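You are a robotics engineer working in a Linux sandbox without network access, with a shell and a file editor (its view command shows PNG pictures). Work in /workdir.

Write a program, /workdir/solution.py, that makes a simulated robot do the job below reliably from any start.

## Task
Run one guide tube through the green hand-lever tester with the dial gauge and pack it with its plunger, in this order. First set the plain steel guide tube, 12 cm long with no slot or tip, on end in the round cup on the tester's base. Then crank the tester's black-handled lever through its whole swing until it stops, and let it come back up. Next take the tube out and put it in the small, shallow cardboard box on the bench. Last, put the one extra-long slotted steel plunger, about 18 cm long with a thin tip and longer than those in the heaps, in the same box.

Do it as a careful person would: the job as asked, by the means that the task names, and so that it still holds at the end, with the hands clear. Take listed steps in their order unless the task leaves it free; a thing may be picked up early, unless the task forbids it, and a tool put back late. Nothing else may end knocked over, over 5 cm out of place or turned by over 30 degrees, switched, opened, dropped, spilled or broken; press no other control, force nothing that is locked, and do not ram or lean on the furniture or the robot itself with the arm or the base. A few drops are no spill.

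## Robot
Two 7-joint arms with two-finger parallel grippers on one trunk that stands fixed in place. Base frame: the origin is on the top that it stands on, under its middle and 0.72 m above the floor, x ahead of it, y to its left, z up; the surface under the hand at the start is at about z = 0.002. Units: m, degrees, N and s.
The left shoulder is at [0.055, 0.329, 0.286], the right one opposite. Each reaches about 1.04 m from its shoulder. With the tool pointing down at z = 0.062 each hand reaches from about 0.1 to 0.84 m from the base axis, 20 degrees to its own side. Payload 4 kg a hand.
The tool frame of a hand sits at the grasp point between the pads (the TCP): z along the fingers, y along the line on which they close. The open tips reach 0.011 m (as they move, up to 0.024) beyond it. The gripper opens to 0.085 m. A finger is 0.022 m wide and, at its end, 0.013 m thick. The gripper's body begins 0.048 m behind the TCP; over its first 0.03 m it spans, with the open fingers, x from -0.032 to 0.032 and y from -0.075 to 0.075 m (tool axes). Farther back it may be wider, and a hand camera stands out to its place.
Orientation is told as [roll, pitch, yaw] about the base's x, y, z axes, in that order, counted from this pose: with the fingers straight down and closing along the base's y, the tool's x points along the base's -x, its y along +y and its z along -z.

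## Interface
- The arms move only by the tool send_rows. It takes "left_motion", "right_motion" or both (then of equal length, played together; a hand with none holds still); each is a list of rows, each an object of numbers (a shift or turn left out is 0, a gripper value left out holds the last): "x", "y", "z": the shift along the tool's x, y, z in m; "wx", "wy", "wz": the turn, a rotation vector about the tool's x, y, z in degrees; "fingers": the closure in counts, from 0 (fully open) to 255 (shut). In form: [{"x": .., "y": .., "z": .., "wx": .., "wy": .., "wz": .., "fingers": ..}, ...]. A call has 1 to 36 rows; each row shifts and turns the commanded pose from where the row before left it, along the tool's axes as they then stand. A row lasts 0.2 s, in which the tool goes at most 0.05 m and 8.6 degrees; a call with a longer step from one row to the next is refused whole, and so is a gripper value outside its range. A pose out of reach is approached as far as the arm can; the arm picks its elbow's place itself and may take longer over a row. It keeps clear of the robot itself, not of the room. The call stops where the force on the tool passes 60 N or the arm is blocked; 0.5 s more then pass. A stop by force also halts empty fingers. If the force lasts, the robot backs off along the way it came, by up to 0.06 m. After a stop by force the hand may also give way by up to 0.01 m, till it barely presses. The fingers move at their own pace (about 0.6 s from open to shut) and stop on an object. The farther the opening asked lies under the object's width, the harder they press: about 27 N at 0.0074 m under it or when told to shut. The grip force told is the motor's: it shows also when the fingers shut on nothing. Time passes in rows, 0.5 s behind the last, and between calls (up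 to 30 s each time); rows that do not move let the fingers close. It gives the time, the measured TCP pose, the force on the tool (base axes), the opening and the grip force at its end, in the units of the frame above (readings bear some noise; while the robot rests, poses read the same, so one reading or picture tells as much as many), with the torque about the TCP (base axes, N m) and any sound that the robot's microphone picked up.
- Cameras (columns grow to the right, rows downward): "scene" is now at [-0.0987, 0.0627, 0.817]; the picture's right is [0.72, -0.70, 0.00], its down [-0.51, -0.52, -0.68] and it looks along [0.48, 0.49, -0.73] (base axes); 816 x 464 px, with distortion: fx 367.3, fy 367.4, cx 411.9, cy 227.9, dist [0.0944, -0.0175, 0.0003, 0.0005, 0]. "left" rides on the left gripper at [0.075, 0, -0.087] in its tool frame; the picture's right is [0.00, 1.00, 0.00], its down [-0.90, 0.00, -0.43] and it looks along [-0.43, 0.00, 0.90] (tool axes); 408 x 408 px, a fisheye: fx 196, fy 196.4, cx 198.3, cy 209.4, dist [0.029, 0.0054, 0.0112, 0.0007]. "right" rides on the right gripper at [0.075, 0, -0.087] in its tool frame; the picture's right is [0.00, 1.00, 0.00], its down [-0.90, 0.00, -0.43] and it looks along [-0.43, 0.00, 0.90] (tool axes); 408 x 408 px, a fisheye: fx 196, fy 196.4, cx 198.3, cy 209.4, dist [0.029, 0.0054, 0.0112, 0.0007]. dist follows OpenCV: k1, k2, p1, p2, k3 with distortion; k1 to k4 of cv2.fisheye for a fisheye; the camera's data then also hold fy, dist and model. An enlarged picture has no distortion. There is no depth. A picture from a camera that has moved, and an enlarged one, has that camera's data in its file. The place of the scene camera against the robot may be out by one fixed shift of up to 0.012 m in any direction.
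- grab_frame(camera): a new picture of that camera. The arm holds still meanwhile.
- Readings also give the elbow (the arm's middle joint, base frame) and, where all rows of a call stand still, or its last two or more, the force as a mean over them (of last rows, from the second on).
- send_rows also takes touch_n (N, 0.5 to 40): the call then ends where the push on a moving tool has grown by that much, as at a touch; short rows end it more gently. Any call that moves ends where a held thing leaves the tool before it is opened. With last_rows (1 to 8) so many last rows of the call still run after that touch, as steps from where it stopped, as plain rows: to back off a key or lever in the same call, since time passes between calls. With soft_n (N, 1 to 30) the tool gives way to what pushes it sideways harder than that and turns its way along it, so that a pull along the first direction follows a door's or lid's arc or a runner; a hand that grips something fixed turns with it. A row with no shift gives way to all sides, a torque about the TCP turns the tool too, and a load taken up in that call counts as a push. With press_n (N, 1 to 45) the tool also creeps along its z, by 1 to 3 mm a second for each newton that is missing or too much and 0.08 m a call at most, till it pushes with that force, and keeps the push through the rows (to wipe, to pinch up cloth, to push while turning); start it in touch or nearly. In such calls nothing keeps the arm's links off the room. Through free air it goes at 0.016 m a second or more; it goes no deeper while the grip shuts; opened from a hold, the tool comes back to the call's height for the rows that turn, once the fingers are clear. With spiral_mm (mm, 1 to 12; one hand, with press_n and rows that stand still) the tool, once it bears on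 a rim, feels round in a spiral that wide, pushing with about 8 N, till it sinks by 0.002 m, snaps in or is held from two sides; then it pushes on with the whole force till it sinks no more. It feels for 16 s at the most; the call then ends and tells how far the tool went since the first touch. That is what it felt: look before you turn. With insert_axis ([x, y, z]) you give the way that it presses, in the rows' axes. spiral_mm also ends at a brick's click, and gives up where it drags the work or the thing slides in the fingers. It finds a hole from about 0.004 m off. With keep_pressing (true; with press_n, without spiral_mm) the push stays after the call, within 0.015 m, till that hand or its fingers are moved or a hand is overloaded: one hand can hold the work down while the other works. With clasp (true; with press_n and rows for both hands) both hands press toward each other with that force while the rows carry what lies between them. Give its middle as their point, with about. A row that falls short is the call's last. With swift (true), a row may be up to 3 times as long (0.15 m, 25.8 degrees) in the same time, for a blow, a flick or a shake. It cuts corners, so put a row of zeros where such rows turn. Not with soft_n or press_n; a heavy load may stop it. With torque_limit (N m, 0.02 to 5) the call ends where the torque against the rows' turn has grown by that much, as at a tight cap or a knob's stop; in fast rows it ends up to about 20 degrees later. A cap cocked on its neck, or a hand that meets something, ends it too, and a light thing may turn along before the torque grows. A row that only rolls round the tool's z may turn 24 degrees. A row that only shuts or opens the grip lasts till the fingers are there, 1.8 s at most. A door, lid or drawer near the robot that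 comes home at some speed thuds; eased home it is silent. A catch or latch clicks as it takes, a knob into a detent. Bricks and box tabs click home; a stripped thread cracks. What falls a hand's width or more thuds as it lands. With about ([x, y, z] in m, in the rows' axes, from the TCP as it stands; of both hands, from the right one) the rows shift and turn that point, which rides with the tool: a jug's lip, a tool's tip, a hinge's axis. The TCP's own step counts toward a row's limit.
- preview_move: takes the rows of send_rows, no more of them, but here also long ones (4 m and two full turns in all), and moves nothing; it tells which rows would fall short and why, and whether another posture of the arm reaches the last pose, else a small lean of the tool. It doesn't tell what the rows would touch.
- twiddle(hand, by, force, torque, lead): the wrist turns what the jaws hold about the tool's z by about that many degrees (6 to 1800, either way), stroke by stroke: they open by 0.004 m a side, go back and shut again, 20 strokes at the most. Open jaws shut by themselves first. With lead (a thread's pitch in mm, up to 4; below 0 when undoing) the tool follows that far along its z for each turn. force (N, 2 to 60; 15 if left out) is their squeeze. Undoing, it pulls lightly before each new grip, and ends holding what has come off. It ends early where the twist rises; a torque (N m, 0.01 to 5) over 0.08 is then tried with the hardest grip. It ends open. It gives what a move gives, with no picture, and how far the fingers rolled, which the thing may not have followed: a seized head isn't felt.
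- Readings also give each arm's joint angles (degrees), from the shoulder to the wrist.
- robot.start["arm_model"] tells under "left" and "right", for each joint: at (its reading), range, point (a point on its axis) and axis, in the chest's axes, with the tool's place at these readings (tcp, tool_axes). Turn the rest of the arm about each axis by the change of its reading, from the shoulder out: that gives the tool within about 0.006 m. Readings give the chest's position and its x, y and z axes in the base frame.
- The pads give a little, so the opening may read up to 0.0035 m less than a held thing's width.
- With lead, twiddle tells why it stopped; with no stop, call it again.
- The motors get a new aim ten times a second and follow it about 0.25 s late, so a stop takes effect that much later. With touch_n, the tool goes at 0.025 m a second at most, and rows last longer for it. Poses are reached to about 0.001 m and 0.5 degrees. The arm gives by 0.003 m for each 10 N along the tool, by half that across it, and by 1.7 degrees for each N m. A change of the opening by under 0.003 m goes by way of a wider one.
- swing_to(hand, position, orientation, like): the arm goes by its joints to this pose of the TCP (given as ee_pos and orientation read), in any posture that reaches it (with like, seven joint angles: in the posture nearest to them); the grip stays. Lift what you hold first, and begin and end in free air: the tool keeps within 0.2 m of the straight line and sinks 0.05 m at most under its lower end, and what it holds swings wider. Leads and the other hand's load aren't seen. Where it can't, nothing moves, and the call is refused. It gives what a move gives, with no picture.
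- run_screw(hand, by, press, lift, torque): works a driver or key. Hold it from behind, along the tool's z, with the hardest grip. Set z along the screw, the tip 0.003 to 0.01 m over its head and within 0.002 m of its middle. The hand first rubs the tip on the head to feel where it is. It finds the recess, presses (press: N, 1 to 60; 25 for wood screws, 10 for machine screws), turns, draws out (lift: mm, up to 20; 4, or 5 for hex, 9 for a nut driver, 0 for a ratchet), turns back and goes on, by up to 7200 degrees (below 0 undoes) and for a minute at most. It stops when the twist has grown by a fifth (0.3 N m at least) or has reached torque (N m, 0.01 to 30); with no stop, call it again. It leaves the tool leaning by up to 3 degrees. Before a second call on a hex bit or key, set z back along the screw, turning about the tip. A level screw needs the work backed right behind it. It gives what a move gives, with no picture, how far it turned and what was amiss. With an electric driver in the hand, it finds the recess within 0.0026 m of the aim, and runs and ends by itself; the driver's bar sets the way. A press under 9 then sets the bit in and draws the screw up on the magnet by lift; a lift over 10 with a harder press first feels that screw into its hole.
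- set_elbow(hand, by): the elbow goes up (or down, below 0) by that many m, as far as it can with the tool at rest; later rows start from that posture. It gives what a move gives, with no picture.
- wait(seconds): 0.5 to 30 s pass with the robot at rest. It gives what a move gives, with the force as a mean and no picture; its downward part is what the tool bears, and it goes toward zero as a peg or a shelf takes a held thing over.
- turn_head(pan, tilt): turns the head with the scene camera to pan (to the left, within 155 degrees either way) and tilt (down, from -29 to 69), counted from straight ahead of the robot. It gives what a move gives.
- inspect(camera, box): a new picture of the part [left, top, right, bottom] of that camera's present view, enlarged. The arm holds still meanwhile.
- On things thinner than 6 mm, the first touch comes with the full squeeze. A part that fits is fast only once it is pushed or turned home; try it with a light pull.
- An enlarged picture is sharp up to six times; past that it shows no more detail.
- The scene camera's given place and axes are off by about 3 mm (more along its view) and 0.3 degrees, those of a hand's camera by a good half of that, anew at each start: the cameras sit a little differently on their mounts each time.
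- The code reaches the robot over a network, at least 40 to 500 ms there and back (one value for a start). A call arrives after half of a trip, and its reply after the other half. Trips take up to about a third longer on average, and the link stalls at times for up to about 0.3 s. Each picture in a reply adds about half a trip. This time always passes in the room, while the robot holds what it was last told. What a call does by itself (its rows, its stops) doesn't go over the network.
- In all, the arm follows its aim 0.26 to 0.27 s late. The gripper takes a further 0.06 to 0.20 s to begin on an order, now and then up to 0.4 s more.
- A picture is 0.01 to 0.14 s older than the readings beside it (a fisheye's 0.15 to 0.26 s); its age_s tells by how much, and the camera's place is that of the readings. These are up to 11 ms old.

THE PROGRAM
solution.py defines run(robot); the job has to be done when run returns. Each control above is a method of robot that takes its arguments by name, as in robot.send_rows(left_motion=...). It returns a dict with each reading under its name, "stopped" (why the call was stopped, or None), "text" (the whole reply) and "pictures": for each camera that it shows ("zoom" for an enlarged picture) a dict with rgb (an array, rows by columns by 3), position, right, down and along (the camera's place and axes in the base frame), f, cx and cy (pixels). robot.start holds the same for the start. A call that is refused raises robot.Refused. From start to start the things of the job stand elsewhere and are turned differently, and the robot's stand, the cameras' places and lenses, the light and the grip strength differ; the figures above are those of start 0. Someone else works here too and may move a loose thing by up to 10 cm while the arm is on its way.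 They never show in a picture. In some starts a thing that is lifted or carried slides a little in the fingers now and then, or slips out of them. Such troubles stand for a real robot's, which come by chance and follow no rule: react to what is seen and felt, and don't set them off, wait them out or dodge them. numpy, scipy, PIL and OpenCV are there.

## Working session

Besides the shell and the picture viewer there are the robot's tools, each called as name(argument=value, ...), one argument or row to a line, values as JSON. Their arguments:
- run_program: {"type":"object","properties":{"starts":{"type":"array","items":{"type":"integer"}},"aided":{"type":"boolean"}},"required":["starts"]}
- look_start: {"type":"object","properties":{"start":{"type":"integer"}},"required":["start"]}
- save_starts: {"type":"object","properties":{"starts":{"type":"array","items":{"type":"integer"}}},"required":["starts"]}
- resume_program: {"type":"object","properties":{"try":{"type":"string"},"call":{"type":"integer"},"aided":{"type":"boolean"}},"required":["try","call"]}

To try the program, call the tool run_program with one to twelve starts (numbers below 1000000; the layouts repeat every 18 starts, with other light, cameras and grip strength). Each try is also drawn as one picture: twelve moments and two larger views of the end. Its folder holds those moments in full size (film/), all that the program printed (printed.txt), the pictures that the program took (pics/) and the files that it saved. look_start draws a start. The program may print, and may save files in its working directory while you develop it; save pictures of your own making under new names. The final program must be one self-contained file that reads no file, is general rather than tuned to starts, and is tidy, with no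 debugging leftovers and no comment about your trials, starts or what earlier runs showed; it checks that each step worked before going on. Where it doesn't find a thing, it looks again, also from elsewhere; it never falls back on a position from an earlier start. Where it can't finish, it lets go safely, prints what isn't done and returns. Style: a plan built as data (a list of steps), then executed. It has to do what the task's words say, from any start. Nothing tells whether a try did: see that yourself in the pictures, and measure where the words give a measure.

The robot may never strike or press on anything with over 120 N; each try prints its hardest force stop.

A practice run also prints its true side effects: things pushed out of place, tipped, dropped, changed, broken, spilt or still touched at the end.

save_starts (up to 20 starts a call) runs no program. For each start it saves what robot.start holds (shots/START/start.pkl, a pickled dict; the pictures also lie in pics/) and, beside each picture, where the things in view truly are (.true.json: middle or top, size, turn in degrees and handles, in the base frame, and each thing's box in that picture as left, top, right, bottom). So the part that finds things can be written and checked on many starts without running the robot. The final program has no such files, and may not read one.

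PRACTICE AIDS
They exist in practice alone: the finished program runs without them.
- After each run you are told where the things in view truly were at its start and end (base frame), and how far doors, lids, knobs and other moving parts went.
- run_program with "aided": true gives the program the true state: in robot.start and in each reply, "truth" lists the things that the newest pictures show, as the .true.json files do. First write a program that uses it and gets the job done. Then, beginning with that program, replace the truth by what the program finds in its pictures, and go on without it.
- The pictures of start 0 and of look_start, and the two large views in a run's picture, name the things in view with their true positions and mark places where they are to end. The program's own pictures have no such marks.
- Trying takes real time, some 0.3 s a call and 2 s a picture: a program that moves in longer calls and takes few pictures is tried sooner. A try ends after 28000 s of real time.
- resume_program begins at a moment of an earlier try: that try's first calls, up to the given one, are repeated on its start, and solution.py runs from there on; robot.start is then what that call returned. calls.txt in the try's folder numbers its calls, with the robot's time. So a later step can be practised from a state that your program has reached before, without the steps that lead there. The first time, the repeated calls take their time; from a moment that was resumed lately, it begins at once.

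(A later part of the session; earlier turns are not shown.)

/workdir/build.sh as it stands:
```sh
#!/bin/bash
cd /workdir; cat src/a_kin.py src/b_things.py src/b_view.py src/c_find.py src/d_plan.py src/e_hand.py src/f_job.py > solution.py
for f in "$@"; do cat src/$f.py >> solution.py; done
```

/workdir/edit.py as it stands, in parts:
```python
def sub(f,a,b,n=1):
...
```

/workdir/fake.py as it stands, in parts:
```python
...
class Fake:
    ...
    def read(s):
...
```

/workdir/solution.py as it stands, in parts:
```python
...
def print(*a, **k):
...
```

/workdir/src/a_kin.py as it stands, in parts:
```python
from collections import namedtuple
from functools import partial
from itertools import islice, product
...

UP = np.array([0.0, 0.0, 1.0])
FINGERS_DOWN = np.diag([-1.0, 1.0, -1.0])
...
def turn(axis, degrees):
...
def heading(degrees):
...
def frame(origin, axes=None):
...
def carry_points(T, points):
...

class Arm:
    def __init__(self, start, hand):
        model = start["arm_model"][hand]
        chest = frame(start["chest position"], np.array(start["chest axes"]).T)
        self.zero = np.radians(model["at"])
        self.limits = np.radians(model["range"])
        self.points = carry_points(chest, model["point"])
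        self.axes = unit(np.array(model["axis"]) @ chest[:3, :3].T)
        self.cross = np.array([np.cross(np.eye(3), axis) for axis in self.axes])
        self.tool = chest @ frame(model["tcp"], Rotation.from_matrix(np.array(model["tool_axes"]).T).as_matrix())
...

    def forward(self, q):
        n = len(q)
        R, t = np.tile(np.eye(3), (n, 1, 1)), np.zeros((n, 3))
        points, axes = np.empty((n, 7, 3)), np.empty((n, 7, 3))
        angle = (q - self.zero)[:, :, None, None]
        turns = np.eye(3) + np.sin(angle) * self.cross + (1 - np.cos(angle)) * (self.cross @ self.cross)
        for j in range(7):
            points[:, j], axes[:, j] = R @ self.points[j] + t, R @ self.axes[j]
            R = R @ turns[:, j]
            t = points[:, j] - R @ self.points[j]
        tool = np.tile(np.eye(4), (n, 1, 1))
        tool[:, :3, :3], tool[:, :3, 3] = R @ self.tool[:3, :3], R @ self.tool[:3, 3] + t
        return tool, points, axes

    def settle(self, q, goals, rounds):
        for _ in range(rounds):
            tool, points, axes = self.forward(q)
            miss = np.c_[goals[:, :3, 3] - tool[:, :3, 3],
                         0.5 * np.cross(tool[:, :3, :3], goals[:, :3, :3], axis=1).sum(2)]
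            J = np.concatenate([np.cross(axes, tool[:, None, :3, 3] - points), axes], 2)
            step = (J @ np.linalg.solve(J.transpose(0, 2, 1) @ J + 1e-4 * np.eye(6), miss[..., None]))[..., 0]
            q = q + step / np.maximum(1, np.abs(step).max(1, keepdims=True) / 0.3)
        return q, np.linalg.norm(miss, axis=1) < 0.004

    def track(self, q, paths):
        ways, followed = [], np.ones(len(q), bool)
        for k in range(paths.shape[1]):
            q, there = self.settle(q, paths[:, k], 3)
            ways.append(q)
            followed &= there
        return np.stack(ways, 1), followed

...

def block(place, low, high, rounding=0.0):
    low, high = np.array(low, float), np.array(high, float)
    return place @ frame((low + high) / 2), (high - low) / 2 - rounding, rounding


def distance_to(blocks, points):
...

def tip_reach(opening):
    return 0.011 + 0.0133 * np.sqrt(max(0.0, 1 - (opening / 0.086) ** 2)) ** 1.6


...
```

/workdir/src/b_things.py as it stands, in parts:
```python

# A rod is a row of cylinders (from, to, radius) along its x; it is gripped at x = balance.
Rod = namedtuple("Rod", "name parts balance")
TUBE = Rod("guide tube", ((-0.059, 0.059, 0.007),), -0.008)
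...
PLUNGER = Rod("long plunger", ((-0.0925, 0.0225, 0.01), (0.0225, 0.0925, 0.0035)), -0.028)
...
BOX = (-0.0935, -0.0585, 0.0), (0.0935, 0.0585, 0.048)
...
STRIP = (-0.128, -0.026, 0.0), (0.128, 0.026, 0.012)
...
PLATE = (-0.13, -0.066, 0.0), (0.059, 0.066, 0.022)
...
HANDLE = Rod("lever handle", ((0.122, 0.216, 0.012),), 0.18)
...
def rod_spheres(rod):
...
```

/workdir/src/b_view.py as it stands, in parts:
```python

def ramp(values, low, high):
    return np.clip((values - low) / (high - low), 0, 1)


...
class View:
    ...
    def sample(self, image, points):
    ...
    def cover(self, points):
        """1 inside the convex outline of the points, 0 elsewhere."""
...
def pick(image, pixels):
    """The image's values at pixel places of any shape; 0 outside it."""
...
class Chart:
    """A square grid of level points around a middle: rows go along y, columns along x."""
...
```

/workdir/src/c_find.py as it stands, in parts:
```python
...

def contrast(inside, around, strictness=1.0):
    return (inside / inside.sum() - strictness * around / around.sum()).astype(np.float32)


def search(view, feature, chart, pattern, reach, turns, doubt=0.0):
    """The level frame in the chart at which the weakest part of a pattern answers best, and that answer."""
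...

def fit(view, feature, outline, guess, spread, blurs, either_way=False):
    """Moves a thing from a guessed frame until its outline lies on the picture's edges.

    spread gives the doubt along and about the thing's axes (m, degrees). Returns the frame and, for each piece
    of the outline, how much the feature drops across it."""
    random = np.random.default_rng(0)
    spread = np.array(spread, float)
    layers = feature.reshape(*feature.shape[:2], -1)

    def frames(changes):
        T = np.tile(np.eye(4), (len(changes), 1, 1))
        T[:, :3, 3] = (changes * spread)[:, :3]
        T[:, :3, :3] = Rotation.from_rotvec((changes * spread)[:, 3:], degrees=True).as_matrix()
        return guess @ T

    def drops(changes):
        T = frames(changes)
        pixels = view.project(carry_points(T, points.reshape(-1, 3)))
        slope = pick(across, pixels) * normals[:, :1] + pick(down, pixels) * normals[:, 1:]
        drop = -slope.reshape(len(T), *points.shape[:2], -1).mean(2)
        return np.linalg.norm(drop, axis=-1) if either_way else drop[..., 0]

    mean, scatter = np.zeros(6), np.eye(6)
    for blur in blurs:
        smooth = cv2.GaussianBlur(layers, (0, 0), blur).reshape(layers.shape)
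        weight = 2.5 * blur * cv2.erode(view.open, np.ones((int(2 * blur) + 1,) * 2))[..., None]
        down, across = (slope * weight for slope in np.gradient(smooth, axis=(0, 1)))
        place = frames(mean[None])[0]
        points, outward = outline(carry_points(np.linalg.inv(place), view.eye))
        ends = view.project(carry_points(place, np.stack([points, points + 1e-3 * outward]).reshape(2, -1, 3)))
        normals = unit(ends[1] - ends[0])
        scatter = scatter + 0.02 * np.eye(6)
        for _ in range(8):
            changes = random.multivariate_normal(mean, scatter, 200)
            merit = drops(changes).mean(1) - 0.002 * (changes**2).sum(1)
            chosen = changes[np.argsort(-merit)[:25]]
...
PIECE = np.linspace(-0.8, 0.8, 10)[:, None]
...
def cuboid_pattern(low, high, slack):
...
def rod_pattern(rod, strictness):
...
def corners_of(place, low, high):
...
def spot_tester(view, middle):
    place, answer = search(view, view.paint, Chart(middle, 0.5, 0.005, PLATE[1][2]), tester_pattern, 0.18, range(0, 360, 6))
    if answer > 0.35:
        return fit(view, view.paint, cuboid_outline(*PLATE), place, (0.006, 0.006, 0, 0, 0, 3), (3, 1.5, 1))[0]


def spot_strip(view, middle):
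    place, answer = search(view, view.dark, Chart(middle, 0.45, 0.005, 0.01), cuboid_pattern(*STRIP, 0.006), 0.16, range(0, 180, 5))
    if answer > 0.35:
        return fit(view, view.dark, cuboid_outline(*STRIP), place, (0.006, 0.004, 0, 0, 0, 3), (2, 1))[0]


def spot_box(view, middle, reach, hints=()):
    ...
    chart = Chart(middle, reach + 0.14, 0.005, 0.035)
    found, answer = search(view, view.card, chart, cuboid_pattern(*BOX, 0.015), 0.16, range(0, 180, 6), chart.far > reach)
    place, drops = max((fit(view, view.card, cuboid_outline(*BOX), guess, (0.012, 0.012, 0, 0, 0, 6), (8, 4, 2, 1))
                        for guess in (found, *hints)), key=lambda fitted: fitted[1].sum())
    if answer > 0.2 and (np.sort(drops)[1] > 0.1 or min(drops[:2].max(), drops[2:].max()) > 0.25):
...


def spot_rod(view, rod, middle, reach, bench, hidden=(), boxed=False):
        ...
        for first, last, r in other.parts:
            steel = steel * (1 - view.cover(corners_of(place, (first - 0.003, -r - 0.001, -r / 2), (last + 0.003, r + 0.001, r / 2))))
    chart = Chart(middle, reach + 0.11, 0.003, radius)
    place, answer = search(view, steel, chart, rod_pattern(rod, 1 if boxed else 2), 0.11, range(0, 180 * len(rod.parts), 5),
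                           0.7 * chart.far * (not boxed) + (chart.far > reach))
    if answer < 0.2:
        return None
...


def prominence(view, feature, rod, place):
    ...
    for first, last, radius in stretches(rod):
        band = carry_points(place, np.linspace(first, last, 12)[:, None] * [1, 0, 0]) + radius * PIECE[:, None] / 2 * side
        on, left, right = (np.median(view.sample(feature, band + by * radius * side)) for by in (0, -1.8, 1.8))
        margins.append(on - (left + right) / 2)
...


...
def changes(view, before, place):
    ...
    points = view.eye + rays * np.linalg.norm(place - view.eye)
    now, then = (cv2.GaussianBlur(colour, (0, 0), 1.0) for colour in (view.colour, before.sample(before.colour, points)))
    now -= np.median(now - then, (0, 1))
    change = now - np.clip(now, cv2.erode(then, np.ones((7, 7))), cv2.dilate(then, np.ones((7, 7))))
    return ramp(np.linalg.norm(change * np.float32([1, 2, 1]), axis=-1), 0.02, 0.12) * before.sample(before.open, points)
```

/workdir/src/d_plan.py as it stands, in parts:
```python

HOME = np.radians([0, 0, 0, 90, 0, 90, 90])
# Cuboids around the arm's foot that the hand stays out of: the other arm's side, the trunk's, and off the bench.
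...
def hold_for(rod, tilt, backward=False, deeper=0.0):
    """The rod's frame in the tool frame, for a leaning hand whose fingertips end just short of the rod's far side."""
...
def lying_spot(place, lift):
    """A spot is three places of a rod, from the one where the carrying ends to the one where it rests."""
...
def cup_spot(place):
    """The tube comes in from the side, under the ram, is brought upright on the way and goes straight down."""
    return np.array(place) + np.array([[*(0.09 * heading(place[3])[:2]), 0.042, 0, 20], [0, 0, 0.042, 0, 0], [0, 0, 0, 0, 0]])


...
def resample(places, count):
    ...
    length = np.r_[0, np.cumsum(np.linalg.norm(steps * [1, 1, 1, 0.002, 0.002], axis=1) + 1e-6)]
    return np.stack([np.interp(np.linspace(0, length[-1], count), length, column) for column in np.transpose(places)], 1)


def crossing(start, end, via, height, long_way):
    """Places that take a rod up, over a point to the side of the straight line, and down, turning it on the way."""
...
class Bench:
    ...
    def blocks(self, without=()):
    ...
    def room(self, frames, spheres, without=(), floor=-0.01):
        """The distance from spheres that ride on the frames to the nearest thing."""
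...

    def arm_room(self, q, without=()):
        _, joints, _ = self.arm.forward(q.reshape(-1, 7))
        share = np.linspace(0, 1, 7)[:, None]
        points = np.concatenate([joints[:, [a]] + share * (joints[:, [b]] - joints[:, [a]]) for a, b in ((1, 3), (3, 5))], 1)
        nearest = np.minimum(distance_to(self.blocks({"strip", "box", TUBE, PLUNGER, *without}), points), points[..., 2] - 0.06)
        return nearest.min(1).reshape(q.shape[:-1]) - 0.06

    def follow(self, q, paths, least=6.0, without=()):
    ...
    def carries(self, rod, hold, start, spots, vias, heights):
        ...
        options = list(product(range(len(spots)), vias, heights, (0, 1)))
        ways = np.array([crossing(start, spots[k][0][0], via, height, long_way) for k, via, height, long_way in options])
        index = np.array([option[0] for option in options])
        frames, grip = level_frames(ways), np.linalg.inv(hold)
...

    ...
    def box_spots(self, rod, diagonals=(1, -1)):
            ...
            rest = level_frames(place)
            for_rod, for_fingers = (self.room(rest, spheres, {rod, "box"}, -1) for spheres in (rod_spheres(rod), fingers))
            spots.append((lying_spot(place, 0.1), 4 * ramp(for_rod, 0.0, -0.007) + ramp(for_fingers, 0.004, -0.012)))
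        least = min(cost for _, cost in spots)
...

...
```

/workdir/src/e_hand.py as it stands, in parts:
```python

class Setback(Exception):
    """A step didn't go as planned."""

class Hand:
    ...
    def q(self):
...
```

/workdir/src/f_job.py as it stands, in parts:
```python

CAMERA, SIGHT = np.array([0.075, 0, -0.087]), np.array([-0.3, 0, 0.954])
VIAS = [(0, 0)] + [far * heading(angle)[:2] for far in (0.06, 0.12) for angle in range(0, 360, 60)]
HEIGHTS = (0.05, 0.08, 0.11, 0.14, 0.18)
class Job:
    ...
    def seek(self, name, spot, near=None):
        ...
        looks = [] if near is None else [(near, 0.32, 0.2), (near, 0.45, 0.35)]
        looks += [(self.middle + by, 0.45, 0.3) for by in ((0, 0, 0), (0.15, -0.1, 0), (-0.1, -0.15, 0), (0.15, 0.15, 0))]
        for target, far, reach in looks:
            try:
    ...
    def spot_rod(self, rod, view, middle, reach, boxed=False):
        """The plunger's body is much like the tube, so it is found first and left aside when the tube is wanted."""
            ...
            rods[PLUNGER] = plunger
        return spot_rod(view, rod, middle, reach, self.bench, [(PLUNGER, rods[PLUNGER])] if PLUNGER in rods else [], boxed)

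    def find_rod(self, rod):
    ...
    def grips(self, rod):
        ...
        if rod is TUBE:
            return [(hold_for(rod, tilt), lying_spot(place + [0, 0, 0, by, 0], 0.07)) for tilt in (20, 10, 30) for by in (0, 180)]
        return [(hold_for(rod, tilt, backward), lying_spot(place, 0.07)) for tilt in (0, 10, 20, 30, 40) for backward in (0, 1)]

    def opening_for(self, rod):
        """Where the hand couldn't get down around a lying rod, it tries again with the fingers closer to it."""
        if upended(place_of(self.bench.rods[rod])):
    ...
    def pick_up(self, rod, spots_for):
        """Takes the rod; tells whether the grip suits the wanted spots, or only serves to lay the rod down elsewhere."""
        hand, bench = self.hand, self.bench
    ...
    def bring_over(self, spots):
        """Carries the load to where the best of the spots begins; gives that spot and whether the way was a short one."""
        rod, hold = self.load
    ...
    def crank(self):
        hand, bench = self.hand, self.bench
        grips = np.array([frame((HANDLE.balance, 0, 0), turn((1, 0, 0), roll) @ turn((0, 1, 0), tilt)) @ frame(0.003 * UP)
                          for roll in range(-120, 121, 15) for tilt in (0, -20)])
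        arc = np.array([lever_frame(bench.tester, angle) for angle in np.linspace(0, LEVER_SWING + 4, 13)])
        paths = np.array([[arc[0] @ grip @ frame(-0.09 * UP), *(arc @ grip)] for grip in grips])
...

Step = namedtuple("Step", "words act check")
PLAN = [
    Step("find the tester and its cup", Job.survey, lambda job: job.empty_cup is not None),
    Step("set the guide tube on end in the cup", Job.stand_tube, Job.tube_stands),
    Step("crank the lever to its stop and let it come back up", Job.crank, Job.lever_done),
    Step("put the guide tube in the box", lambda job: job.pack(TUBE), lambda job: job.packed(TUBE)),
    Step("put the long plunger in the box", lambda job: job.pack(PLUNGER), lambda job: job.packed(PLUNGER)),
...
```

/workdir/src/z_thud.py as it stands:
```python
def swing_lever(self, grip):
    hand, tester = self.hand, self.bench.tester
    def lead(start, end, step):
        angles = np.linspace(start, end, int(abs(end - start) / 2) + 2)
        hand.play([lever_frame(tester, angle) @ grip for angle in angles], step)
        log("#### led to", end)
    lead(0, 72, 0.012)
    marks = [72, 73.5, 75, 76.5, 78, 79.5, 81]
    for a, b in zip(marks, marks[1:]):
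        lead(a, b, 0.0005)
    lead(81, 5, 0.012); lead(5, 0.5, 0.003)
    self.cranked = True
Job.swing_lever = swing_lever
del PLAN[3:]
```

```bash
cd /workdir && cp -r src old/src_020 && rm src/z_thud.py && cat edit.py && sed -n 1,80p fake.py && cat dev.py
```

```text
def sub(f,a,b,n=1):
    f='/workdir/src/'+f; s=open(f).read(); assert s.count(a)>=1,(f,a); open(f,'w').write(s.replace(a,b) if n==0 else s.replace(a,b,n))
# offline stand-in: kinematics only, perception replaced by truth
from dev import *
class Fake:
    class Refused(Exception): pass
    def __init__(s,n):
        s.start=pickle.load(open('shots/%d/start.pkl'%n,'rb')); s.arm=Arm(s.start,'left'); s.q=np.radians(s.start['left_joint angles']); s.w=.085; s.thing=0; s.t=0; s.minm=99
    def read(s):
        T=s.arm.forward(s.q[None])[0][0]
        return {'left_ee_pos':T[:3,3],'left_orientation':Rotation.from_matrix(T[:3,:3]@FINGERS_DOWN).as_euler('xyz',degrees=True),'left_joint angles':np.degrees(s.q),'left_grip_width':s.w,"stopped":None,"left_ft_force":[0,0,0]}
    def swing_to(s,like,**k):
        d=np.abs(np.radians(like)-s.q).max(); s.t+=np.degrees(d)/20+.5; s.q=np.radians(like); r=s.read()
        if s.verbose: print('   swing',np.round(like),r['left_ee_pos'].round(3),r['left_orientation'].round())
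        return r
    def send_rows(s,left_motion,**k):
        T=s.arm.forward(s.q[None])[0][0]; P=[]
        for r in left_motion:
            if 'fingers' in r: s.w=max(s.thing if s.w>s.thing else 0,.085*(1-r['fingers']/255))
            T=T@frame([r.get(a,0) for a in 'xyz'],Rotation.from_rotvec([r.get('w'+a,0) for a in 'xyz'],degrees=True).as_matrix()); P.append(T)
        W,ok=s.arm.track(s.q[None],np.array(P)[None]); s.q=W[0,-1]; s.t+=.2*len(P)+.5; r=s.read(); m=s.arm.margin(W).min(); s.minm=min(s.minm,m)
        if s.verbose and len(P)>1: print('   rows',len(P),np.degrees(s.q).round(),r['left_ee_pos'].round(3),r['left_orientation'].round(),'margin %.0f'%m)
        return r
def setup(n,verbose=False):
    R=Fake(n); R.verbose=verbose; job=Job(R); T=truth_of(n); b=job.bench; cup=np.array(T["tester's cup"]['top'])*[1,1,0]
    b.tester=frame(cup); b.strip=frame(cup+[.123,-.2465,0],turn(UP,90)); b.box=frame(np.array(T['pack box']['top'])*[1,1,0],turn(UP,T['pack box']['yaw']))
    b.rods={TUBE:level_frames([*T['guide tube']['centre'],0,0]),PLUNGER:level_frames([*T['long plunger']['centre'],90,0])}
    b.note_bare(job.hand.first_view)
    job.hand.look=lambda *a: job.hand.first_view
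    job.spot_rod=lambda rod,*a,**k: b.rods[rod]
    job.handle_is_up=lambda: True
    job.tube_in_cup=lambda: (job.look_at_cup(),upended(place_of(b.rods[TUBE])))[1]
    globals().update(spot_box=lambda *a: b.box, fit=lambda v,f,o,g,*a:(g,np.ones(4)), changes=lambda *a:0, prominence=lambda *a:1)
    import dev; dev.spot_box=spot_box; dev.fit=fit; dev.changes=changes; dev.prominence=prominence
    cg=job.choose_grip
    def choose(rod,spots):
        R.thing=diameter(rod); t=time.time(); r=cg(rod,spots)
        print('  grip',rod.name,r and ('tilt %.0f back %d'%(np.degrees(np.arcsin(abs(r[0][2,0]))),r[0][0,0]<0),r[1][-1].round(3).tolist(),np.degrees(r[2]).round().tolist()),'%.1fs'%(time.time()-t))
        return r
    job.choose_grip=choose
    return R,job
if __name__=='__main__':
    for n in map(int,sys.argv[2:]):
        R,job=setup(n,sys.argv[1]=='v'); t0=time.time(); print('start',n)
        try:
            job.choose_cup_side(); job.look_down(job.bench.tester[:3,3],.28,job.cup_bearing); print("  look",(job.hand.pose@[*CAMERA,1])[:3]-job.bench.tester[:3,3],np.degrees(job.hand.q).round()); job.travel(job.cup_postures[-1]); job.look_at_cup(); print('  cup bearing',job.cup_bearing,np.degrees(job.cup_postures).round().tolist(),job.hand.pose[:3,3].round(3))
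            job.stand_tube(); job.tube_stands(); R.thing=.024; job.crank(); job.pack(TUBE); job.packed(TUBE); job.pack(PLUNGER); job.packed(TUBE)
        except Setback as e: print('  SETBACK',e)
        print('  robot time %.0f cpu %.0f margin %.0f'%(R.t,time.time()-t0,R.minm),[place_of(np.linalg.inv(job.bench.box)@p).round(3).tolist() for p in job.bench.rods.values()])
import glob,json,pickle,time,sys,os
from PIL import Image
from cam import montage
SRC=[f for f in sorted(glob.glob('/workdir/src/[a-y]_*.py')) if 'dev' not in f]
for f in SRC: exec(compile(open(f).read(),f,'exec'))
np.set_printoptions(precision=4,suppress=True,linewidth=200)
CAMERA=np.array([0.075,0,-0.087])
def pic(f):
    f=f.replace('.png',''); p=json.load(open(f+'.json')); p['rgb']=np.array(Image.open(f+'.png').convert('RGB')); return p
def tool_of(p):
    M=np.array([p['right'],p['down'],p['along']]).T
    A=np.array([[0,1,0],unit([-.9,0,-.43]),unit([-.43,0,.9])]).T
    R=Rotation.from_matrix(M@A.T).as_matrix(); return frame(np.array(p['position'])-R@CAMERA,R)
def view_of(f,opening=0.085,wood=None,tool=None):
    p=pic(f); v=View(p,tool_of(p) if tool is None else tool,opening,wood); v.rgb=p['rgb']; return v
def truth_of(s): return {t['name']:t for t in json.load(open('/workdir/shots/%d/pics/000_left.true.json'%s))['things']}
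def g8(x): return np.dstack([(np.clip(x,0,1)*255).astype(np.uint8)]*3) if x.ndim==2 else (np.clip(x,0,1)*255).astype(np.uint8)
def overlay(v,T,outline,scale=2,col=(255,0,0),im=None):
    if im is None: im=cv2.resize(v.rgb,None,fx=scale,fy=scale,interpolation=cv2.INTER_CUBIC)
    pts,_=outline(carry_points(np.linalg.inv(T),v.eye))
    for u in v.project(carry_points(T,pts.reshape(-1,3))): cv2.circle(im,tuple(np.round((u+.5)*scale-.5).astype(int).tolist()),1,col,-1)
    return im
def yaw(T): return np.degrees(np.arctan2(T[1,0],T[0,0]))
def wrapp(a,p): return (a+p/2)%p-p/2
import re
def records(run):
    """one record per picture of a logged run"""
    files=[f for f in sorted(glob.glob(run+'/pics/*.png')) if '/000_' not in f]; true={}; out=[]; w=.085; last=''
    wood=view_of(run+'/pics/000_left').wood
    for l in open(run+'/log.txt'):
        m=re.match(r"\s+TRUE ([a-z' ]+) (\(.*\)) in tool",l)
        if m: true[m[1]]=eval(m[2])
        m=re.search(r' w ([\d.]+) F',l)
        if m: w=float(m[1])
        m=re.match(r'\s*(\d+) (grab_frame|inspect) pic (\d+)',l)
        if m: out.append(dict(run=run,call=int(m[1]),kind=m[2],file=files[int(m[3])],w=w,true=dict(true),last=last,wood=wood,after=[]))
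        if l.strip().startswith('>'):
            last=l.split()[1]
            if out: out[-1]['after'].append(l.strip())
    return out
def view_r(r): return view_of(r['file'],r['w'],r['wood'])
def box_of(r): c,y,_=r['true']['pack box']; return frame(np.array(c)*[1,1,0],turn(UP,y))
```

```bash
cd /workdir && python3 fake.py q 0 1 2 3 4 5 > /tmp/before.txt 2>&1; cat > /tmp/tidy.py <<'E'
import sys; sys.path.insert(0,'/workdir')
from edit import sub
sub('a_kin.py','from collections import namedtuple\n','''"""Runs a guide tube through the hand-lever tester and packs it with the long plunger.

The left arm does the work and finds everything with its hand camera. PLAN, at the end, lists the steps, each with
the check that has to pass before the next one begins. Lengths are in m and angles in degrees, except joint angles
(q), which are in radians. Frames and poses are 4 x 4 matrices in the base frame; a "place" of a rod may also be a
row of x, y, z, bearing and pitch.
"""
from collections import namedtuple
''')
sub('a_kin.py','UP = np.array','# ---- Geometry ----\n\nUP = np.array')
sub('a_kin.py','class Arm:\n','# ---- The arm and the hand ----\n\nclass Arm:\n    """The kinematics of one arm, for many postures at once."""\n\n')
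sub('a_kin.py','''    def forward(self, q):
''','''    def forward(self, q):
        """The tool's poses, and a point on each joint's axis with that axis."""
''')
sub('a_kin.py','''    def settle(self, q, goals, rounds):
''','''    def settle(self, q, goals, rounds):
        """Moves postures toward the tool's goals; tells which got there."""
''')
sub('a_kin.py','''    def track(self, q, paths):
''','''    def track(self, q, paths):
        """The postures along paths of the tool; tells which paths could be followed."""
''')
sub('a_kin.py','''def block(place, low, high, rounding=0.0):
''','''def block(place, low, high, rounding=0.0):
    """An obstacle: a cuboid with rounded edges."""
''')
sub('a_kin.py','''def tip_reach(opening):
''','''def tip_reach(opening):
    """How far the fingertips reach beyond the TCP."""
''')
sub('b_things.py','# A rod is a row','# ---- The shapes of the things ----\n\n# A rod is a row')
sub('b_view.py','def ramp(','# ---- Finding things in pictures ----\n\ndef ramp(')
# fit: one feature layer only
sub('c_find.py',', blurs, either_way=False):',', blurs):')
sub('c_find.py','''    layers = feature.reshape(*feature.shape[:2], -1)
''','')
sub('c_find.py','''normals[:, :1] + pick(down, pixels) * normals[:, 1:]
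        drop = -slope.reshape(len(T), *points.shape[:2], -1).mean(2)
        return np.linalg.norm(drop, axis=-1) if either_way else drop[..., 0]
''','''normals[:, 0] + pick(down, pixels) * normals[:, 1]
        return -slope.reshape(len(T), *points.shape[:2]).mean(2)
''')
sub('c_find.py','''        smooth = cv2.GaussianBlur(layers, (0, 0), blur).reshape(layers.shape)
        weight = 2.5 * blur * cv2.erode(view.open, np.ones((int(2 * blur) + 1,) * 2))[..., None]
        down, across = (slope * weight for slope in np.gradient(smooth, axis=(0, 1)))
''','''        weight = 2.5 * blur * cv2.erode(view.open, np.ones((int(2 * blur) + 1,) * 2))
        down, across = (slope * weight for slope in np.gradient(cv2.GaussianBlur(feature, (0, 0), blur)))
''')
sub('c_find.py','''def contrast(inside, around, strictness=1.0):
''','''def contrast(inside, around, strictness=1.0):
    """A filter that answers to a feature that fills one region and is missing from the other."""
''')
sub('c_find.py','''    place, answer = search(view, view.paint, Chart(middle, 0.5, 0.005, PLATE[1][2]), tester_pattern, 0.18, range(0, 360, 6))
''','''    chart = Chart(middle, 0.5, 0.005, PLATE[1][2])
    place, answer = search(view, view.paint, chart, tester_pattern, 0.18, range(0, 360, 6))
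''')
sub('c_find.py','''def spot_strip(view, middle):
    place, answer = search(view, view.dark, Chart(middle, 0.45, 0.005, 0.01), cuboid_pattern(*STRIP, 0.006), 0.16, range(0, 180, 5))
''','''def spot_strip(view, middle):
    chart = Chart(middle, 0.45, 0.005, 0.01)
    place, answer = search(view, view.dark, chart, cuboid_pattern(*STRIP, 0.006), 0.16, range(0, 180, 5))
''')
sub('c_find.py','''    found, answer = search(view, view.card, chart, cuboid_pattern(*BOX, 0.015), 0.16, range(0, 180, 6), chart.far > reach)
''','''    pattern = cuboid_pattern(*BOX, 0.015)
    found, answer = search(view, view.card, chart, pattern, 0.16, range(0, 180, 6), chart.far > reach)
''')
sub('c_find.py','''            steel = steel * (1 - view.cover(corners_of(place, (first - 0.003, -r - 0.001, -r / 2), (last + 0.003, r + 0.001, r / 2))))
''','''            corners = corners_of(place, (first - 0.003, -r - 0.001, -r / 2), (last + 0.003, r + 0.001, r / 2))
            steel = steel * (1 - view.cover(corners))
''')
sub('c_find.py','''    place, answer = search(view, steel, chart, rod_pattern(rod, 1 if boxed else 2), 0.11, range(0, 180 * len(rod.parts), 5),
                           0.7 * chart.far * (not boxed) + (chart.far > reach))
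''','''    pattern, turns = rod_pattern(rod, 1 if boxed else 2), range(0, 180 * len(rod.parts), 5)
    doubt = 0.7 * chart.far * (not boxed) + (chart.far > reach)
    place, answer = search(view, steel, chart, pattern, 0.11, turns, doubt)
''')
sub('c_find.py','''        band = carry_points(place, np.linspace(first, last, 12)[:, None] * [1, 0, 0]) + radius * PIECE[:, None] / 2 * side
''','''        axis = carry_points(place, np.linspace(first, last, 12)[:, None] * [1, 0, 0])
        band = axis + radius * PIECE[:, None] / 2 * side
''')
sub('c_find.py','''    now, then = (cv2.GaussianBlur(colour, (0, 0), 1.0) for colour in (view.colour, before.sample(before.colour, points)))
''','''    now = cv2.GaussianBlur(view.colour, (0, 0), 1.0)
    then = cv2.GaussianBlur(before.sample(before.colour, points), (0, 0), 1.0)
''')
sub('c_find.py','''    return ramp(np.linalg.norm(change * np.float32([1, 2, 1]), axis=-1), 0.02, 0.12) * before.sample(before.open, points)
''','''    size = np.linalg.norm(change * np.float32([1, 2, 1]), axis=-1)
    return ramp(size, 0.02, 0.12) * before.sample(before.open, points)
''')
sub('d_plan.py','HOME = np','# ---- Choosing grips, spots and ways ----\n\nHOME = np')
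sub('d_plan.py','''    return np.array(place) + np.array([[*(0.09 * heading(place[3])[:2]), 0.042, 0, 20], [0, 0, 0.042, 0, 0], [0, 0, 0, 0, 0]])
''','''    x, y, _ = 0.09 * heading(place[3])
    return np.array(place) + np.array([[x, y, 0.042, 0, 20], [0, 0, 0.042, 0, 0], [0, 0, 0, 0, 0]])
''')
sub('d_plan.py','''    return np.stack([np.interp(np.linspace(0, length[-1], count), length, column) for column in np.transpose(places)], 1)
''','''    marks = np.linspace(0, length[-1], count)
    return np.stack([np.interp(marks, length, column) for column in np.transpose(places)], 1)
''')
sub('d_plan.py','''    def arm_room(self, q, without=()):
        _, joints, _ = self.arm.forward(q.reshape(-1, 7))
        share = np.linspace(0, 1, 7)[:, None]
        points = np.concatenate([joints[:, [a]] + share * (joints[:, [b]] - joints[:, [a]]) for a, b in ((1, 3), (3, 5))], 1)
        nearest = np.minimum(distance_to(self.blocks({"strip", "box", TUBE, PLUNGER, *without}), points), points[..., 2] - 0.06)
''','''    def arm_room(self, q, without=()):
        """The distance from the upper arm and the forearm to the nearest tall thing."""
        _, joints, _ = self.arm.forward(q.reshape(-1, 7))
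        points = np.concatenate([np.linspace(joints[:, a], joints[:, b], 7, axis=1) for a, b in ((1, 3), (3, 5))], 1)
        tall = self.blocks({"strip", "box", TUBE, PLUNGER, *without})
        nearest = np.minimum(distance_to(tall, points), points[..., 2] - 0.06)
''')
sub('d_plan.py','''        ways = np.array([crossing(start, spots[k][0][0], via, height, long_way) for k, via, height, long_way in options])
''','''        ways = np.array([crossing(start, spots[k][0][0], *way) for k, *way in options])
''')
sub('d_plan.py','''            for_rod, for_fingers = (self.room(rest, spheres, {rod, "box"}, -1) for spheres in (rod_spheres(rod), fingers))
''','''            for_rod = self.room(rest, rod_spheres(rod), {rod, "box"}, -1)
            for_fingers = self.room(rest, fingers, {rod, "box"}, -1)
''')
sub('e_hand.py','class Setback','# ---- Moving the robot ----\n\nclass Setback')
sub('f_job.py','CAMERA, SIGHT =','# ---- The job ----\n\n# The hand camera\'s place, and a line of sight that passes in front of the fingers, in the tool frame.\nCAMERA, SIGHT =')
sub('f_job.py','VIAS = [','# The detours and heights that are tried for a carried rod.\nVIAS = [')
sub('f_job.py','''        looks += [(self.middle + by, 0.45, 0.3) for by in ((0, 0, 0), (0.15, -0.1, 0), (-0.1, -0.15, 0), (0.15, 0.15, 0))]
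''','''        around = (0, 0, 0), (0.15, -0.1, 0), (-0.1, -0.15, 0), (0.15, 0.15, 0)
        looks += [(self.middle + by, 0.45, 0.3) for by in around]
''')
sub('f_job.py','''        return spot_rod(view, rod, middle, reach, self.bench, [(PLUNGER, rods[PLUNGER])] if PLUNGER in rods else [], boxed)
''','''        hidden = [(PLUNGER, rods[PLUNGER])] if PLUNGER in rods else []
        return spot_rod(view, rod, middle, reach, self.bench, hidden, boxed)
''')
sub('f_job.py','''            return [(hold_for(rod, tilt), lying_spot(place + [0, 0, 0, by, 0], 0.07)) for tilt in (20, 10, 30) for by in (0, 180)]
        return [(hold_for(rod, tilt, backward), lying_spot(place, 0.07)) for tilt in (0, 10, 20, 30, 40) for backward in (0, 1)]
''','''            return [(hold_for(rod, tilt), lying_spot(place + [0, 0, 0, by, 0], 0.07))
                    for tilt in (20, 10, 30) for by in (0, 180)]
        return [(hold_for(rod, tilt, backward), lying_spot(place, 0.07))
                for tilt in (0, 10, 20, 30, 40) for backward in (0, 1)]
''')
sub('f_job.py','"""Takes the rod; tells whether the grip suits the wanted spots, or only serves to lay the rod down elsewhere."""','"""Takes the rod; tells whether the grip suits the wanted spots or only serves to lay it down elsewhere."""')
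sub('f_job.py','"""Carries the load to where the best of the spots begins; gives that spot and whether the way was a short one."""','"""Carries the load to where the best spot begins; gives that spot and whether the load was already there."""')
sub('f_job.py','''        grips = np.array([frame((HANDLE.balance, 0, 0), turn((1, 0, 0), roll) @ turn((0, 1, 0), tilt)) @ frame(0.003 * UP)
                          for roll in range(-120, 121, 15) for tilt in (0, -20)])
''','''        grips = [frame((HANDLE.balance, 0, 0), turn((1, 0, 0), roll) @ turn((0, 1, 0), tilt)) @ frame(0.003 * UP)
                 for roll in range(-120, 121, 15) for tilt in (0, -20)]
''')
sub('f_job.py','Step = namedtuple','# ---- The plan ----\n\nStep = namedtuple')
E
python3 /tmp/tidy.py && ./build.sh && python3 fake.py q 0 1 2 3 4 5 > /tmp/after.txt 2>&1; diff <(sed 's/ [0-9.]*s$//; s/cpu [0-9]*//' /tmp/before.txt) <(sed 's/ [0-9.]*s$//; s/cpu [0-9]*//' /tmp/after.txt) && echo same; awk 'length>120{print FILENAME": "FNR": "length}' solution.py; grep -n "STRIP" solution.py | head -4
python3 - <<'E'
import ast,re,collections
src=open('/workdir/solution.py').read(); t=ast.parse(src)
names=collections.Counter(re.findall(r'[A-Za-z_]\w*',src))
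for n in ast.walk(t):
    if isinstance(n,(ast.FunctionDef,ast.ClassDef)) and names[n.name]<2: print('unused def',n.name)
    if isinstance(n,ast.Name) and names[n.id]<2 and isinstance(n.ctx,ast.Store): print('unused var',n.id)
    if isinstance(n,ast.Attribute) and names[n.attr]<2 and isinstance(n.ctx,ast.Store): print('unused attr',n.attr)
    if isinstance(n,ast.FunctionDef):
        used={x.id for x in ast.walk(n) if isinstance(x,ast.Name) and isinstance(x.ctx,ast.Load)}
        for a in n.args.args:
            if a.arg not in used and a.arg!='self': print('unused arg',n.name,a.arg)
        for x in ast.walk(n):
            if isinstance(x,ast.Name) and isinstance(x.ctx,ast.Store) and x.id not in used and x.id!='_': print('unused local',n.name,x.id)
E
```

```text
same
248:STRIP = (-0.128, -0.026, 0.0), (0.128, 0.026, 0.012)
249:STRIP_PARTS = [STRIP, ((-0.1, -0.022, 0), (0.1, 0.022, 0.051)), ((-0.042, -0.018, 0), (0.042, 0.018, 0.102))]
531:    place, answer = search(view, view.dark, chart, cuboid_pattern(*STRIP, 0.006), 0.16, range(0, 180, 5))
533:        return fit(view, view.dark, cuboid_outline(*STRIP), place, (0.006, 0.004, 0, 0, 0, 3), (2, 1))[0]
unused arg rim_outline eye
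unused def run
unused arg cup_spots rod
```

```bash
cd /workdir && cat > /tmp/cmp.py <<'E'
import glob,pickle,numpy as np
def load(d):
    g={}
    for f in sorted(glob.glob(d+'/[a-f]_*.py')): exec(open(f).read(),g)
    return g
A,B=load('old/src_020'),load('src')
class R: pass
for n in (0,5,11):
    r=R(); r.start=pickle.load(open('shots/%d/start.pkl'%n,'rb')); out=[]
    for g in (A,B):
        j=g['Job'](r); v=j.hand.first_view; b=j.bench
        b.tester=g['spot_tester'](v,j.middle); b.strip=g['spot_strip'](v,j.middle); b.box=g['spot_box'](v,j.middle,.45)
        t=j.spot_rod(g['TUBE'],v,j.middle,.35)
        out.append(np.array([b.tester,b.strip,b.box,t,b.rods[g['PLUNGER']]]))
    print(n,np.abs(out[0]-out[1]).max())
E
python3 /tmp/cmp.py
```

```text
0 0.0
5 0.0
11 0.0
```

View /workdir/start0/pics/000_scene.png

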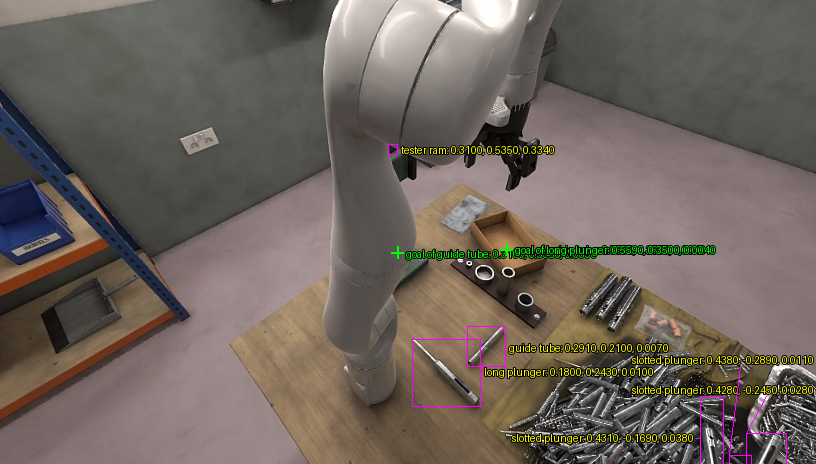

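```bash
cd /workdir && python3 - <<'E'
from edit import sub
sub('b_things.py','STRIP = (','# The dark strip with upright rings is no part of the job, but stands in the way.\nSTRIP = (')
E
./build.sh && python3 -c "import ast;ast.parse(open('solution.py').read())" && wc -l solution.py && md5sum solution.py && cp solution.py old/final_a.py
```

```text
1356 solution.py
b3b94c592f73561429eef038892b96ac  solution.py
```

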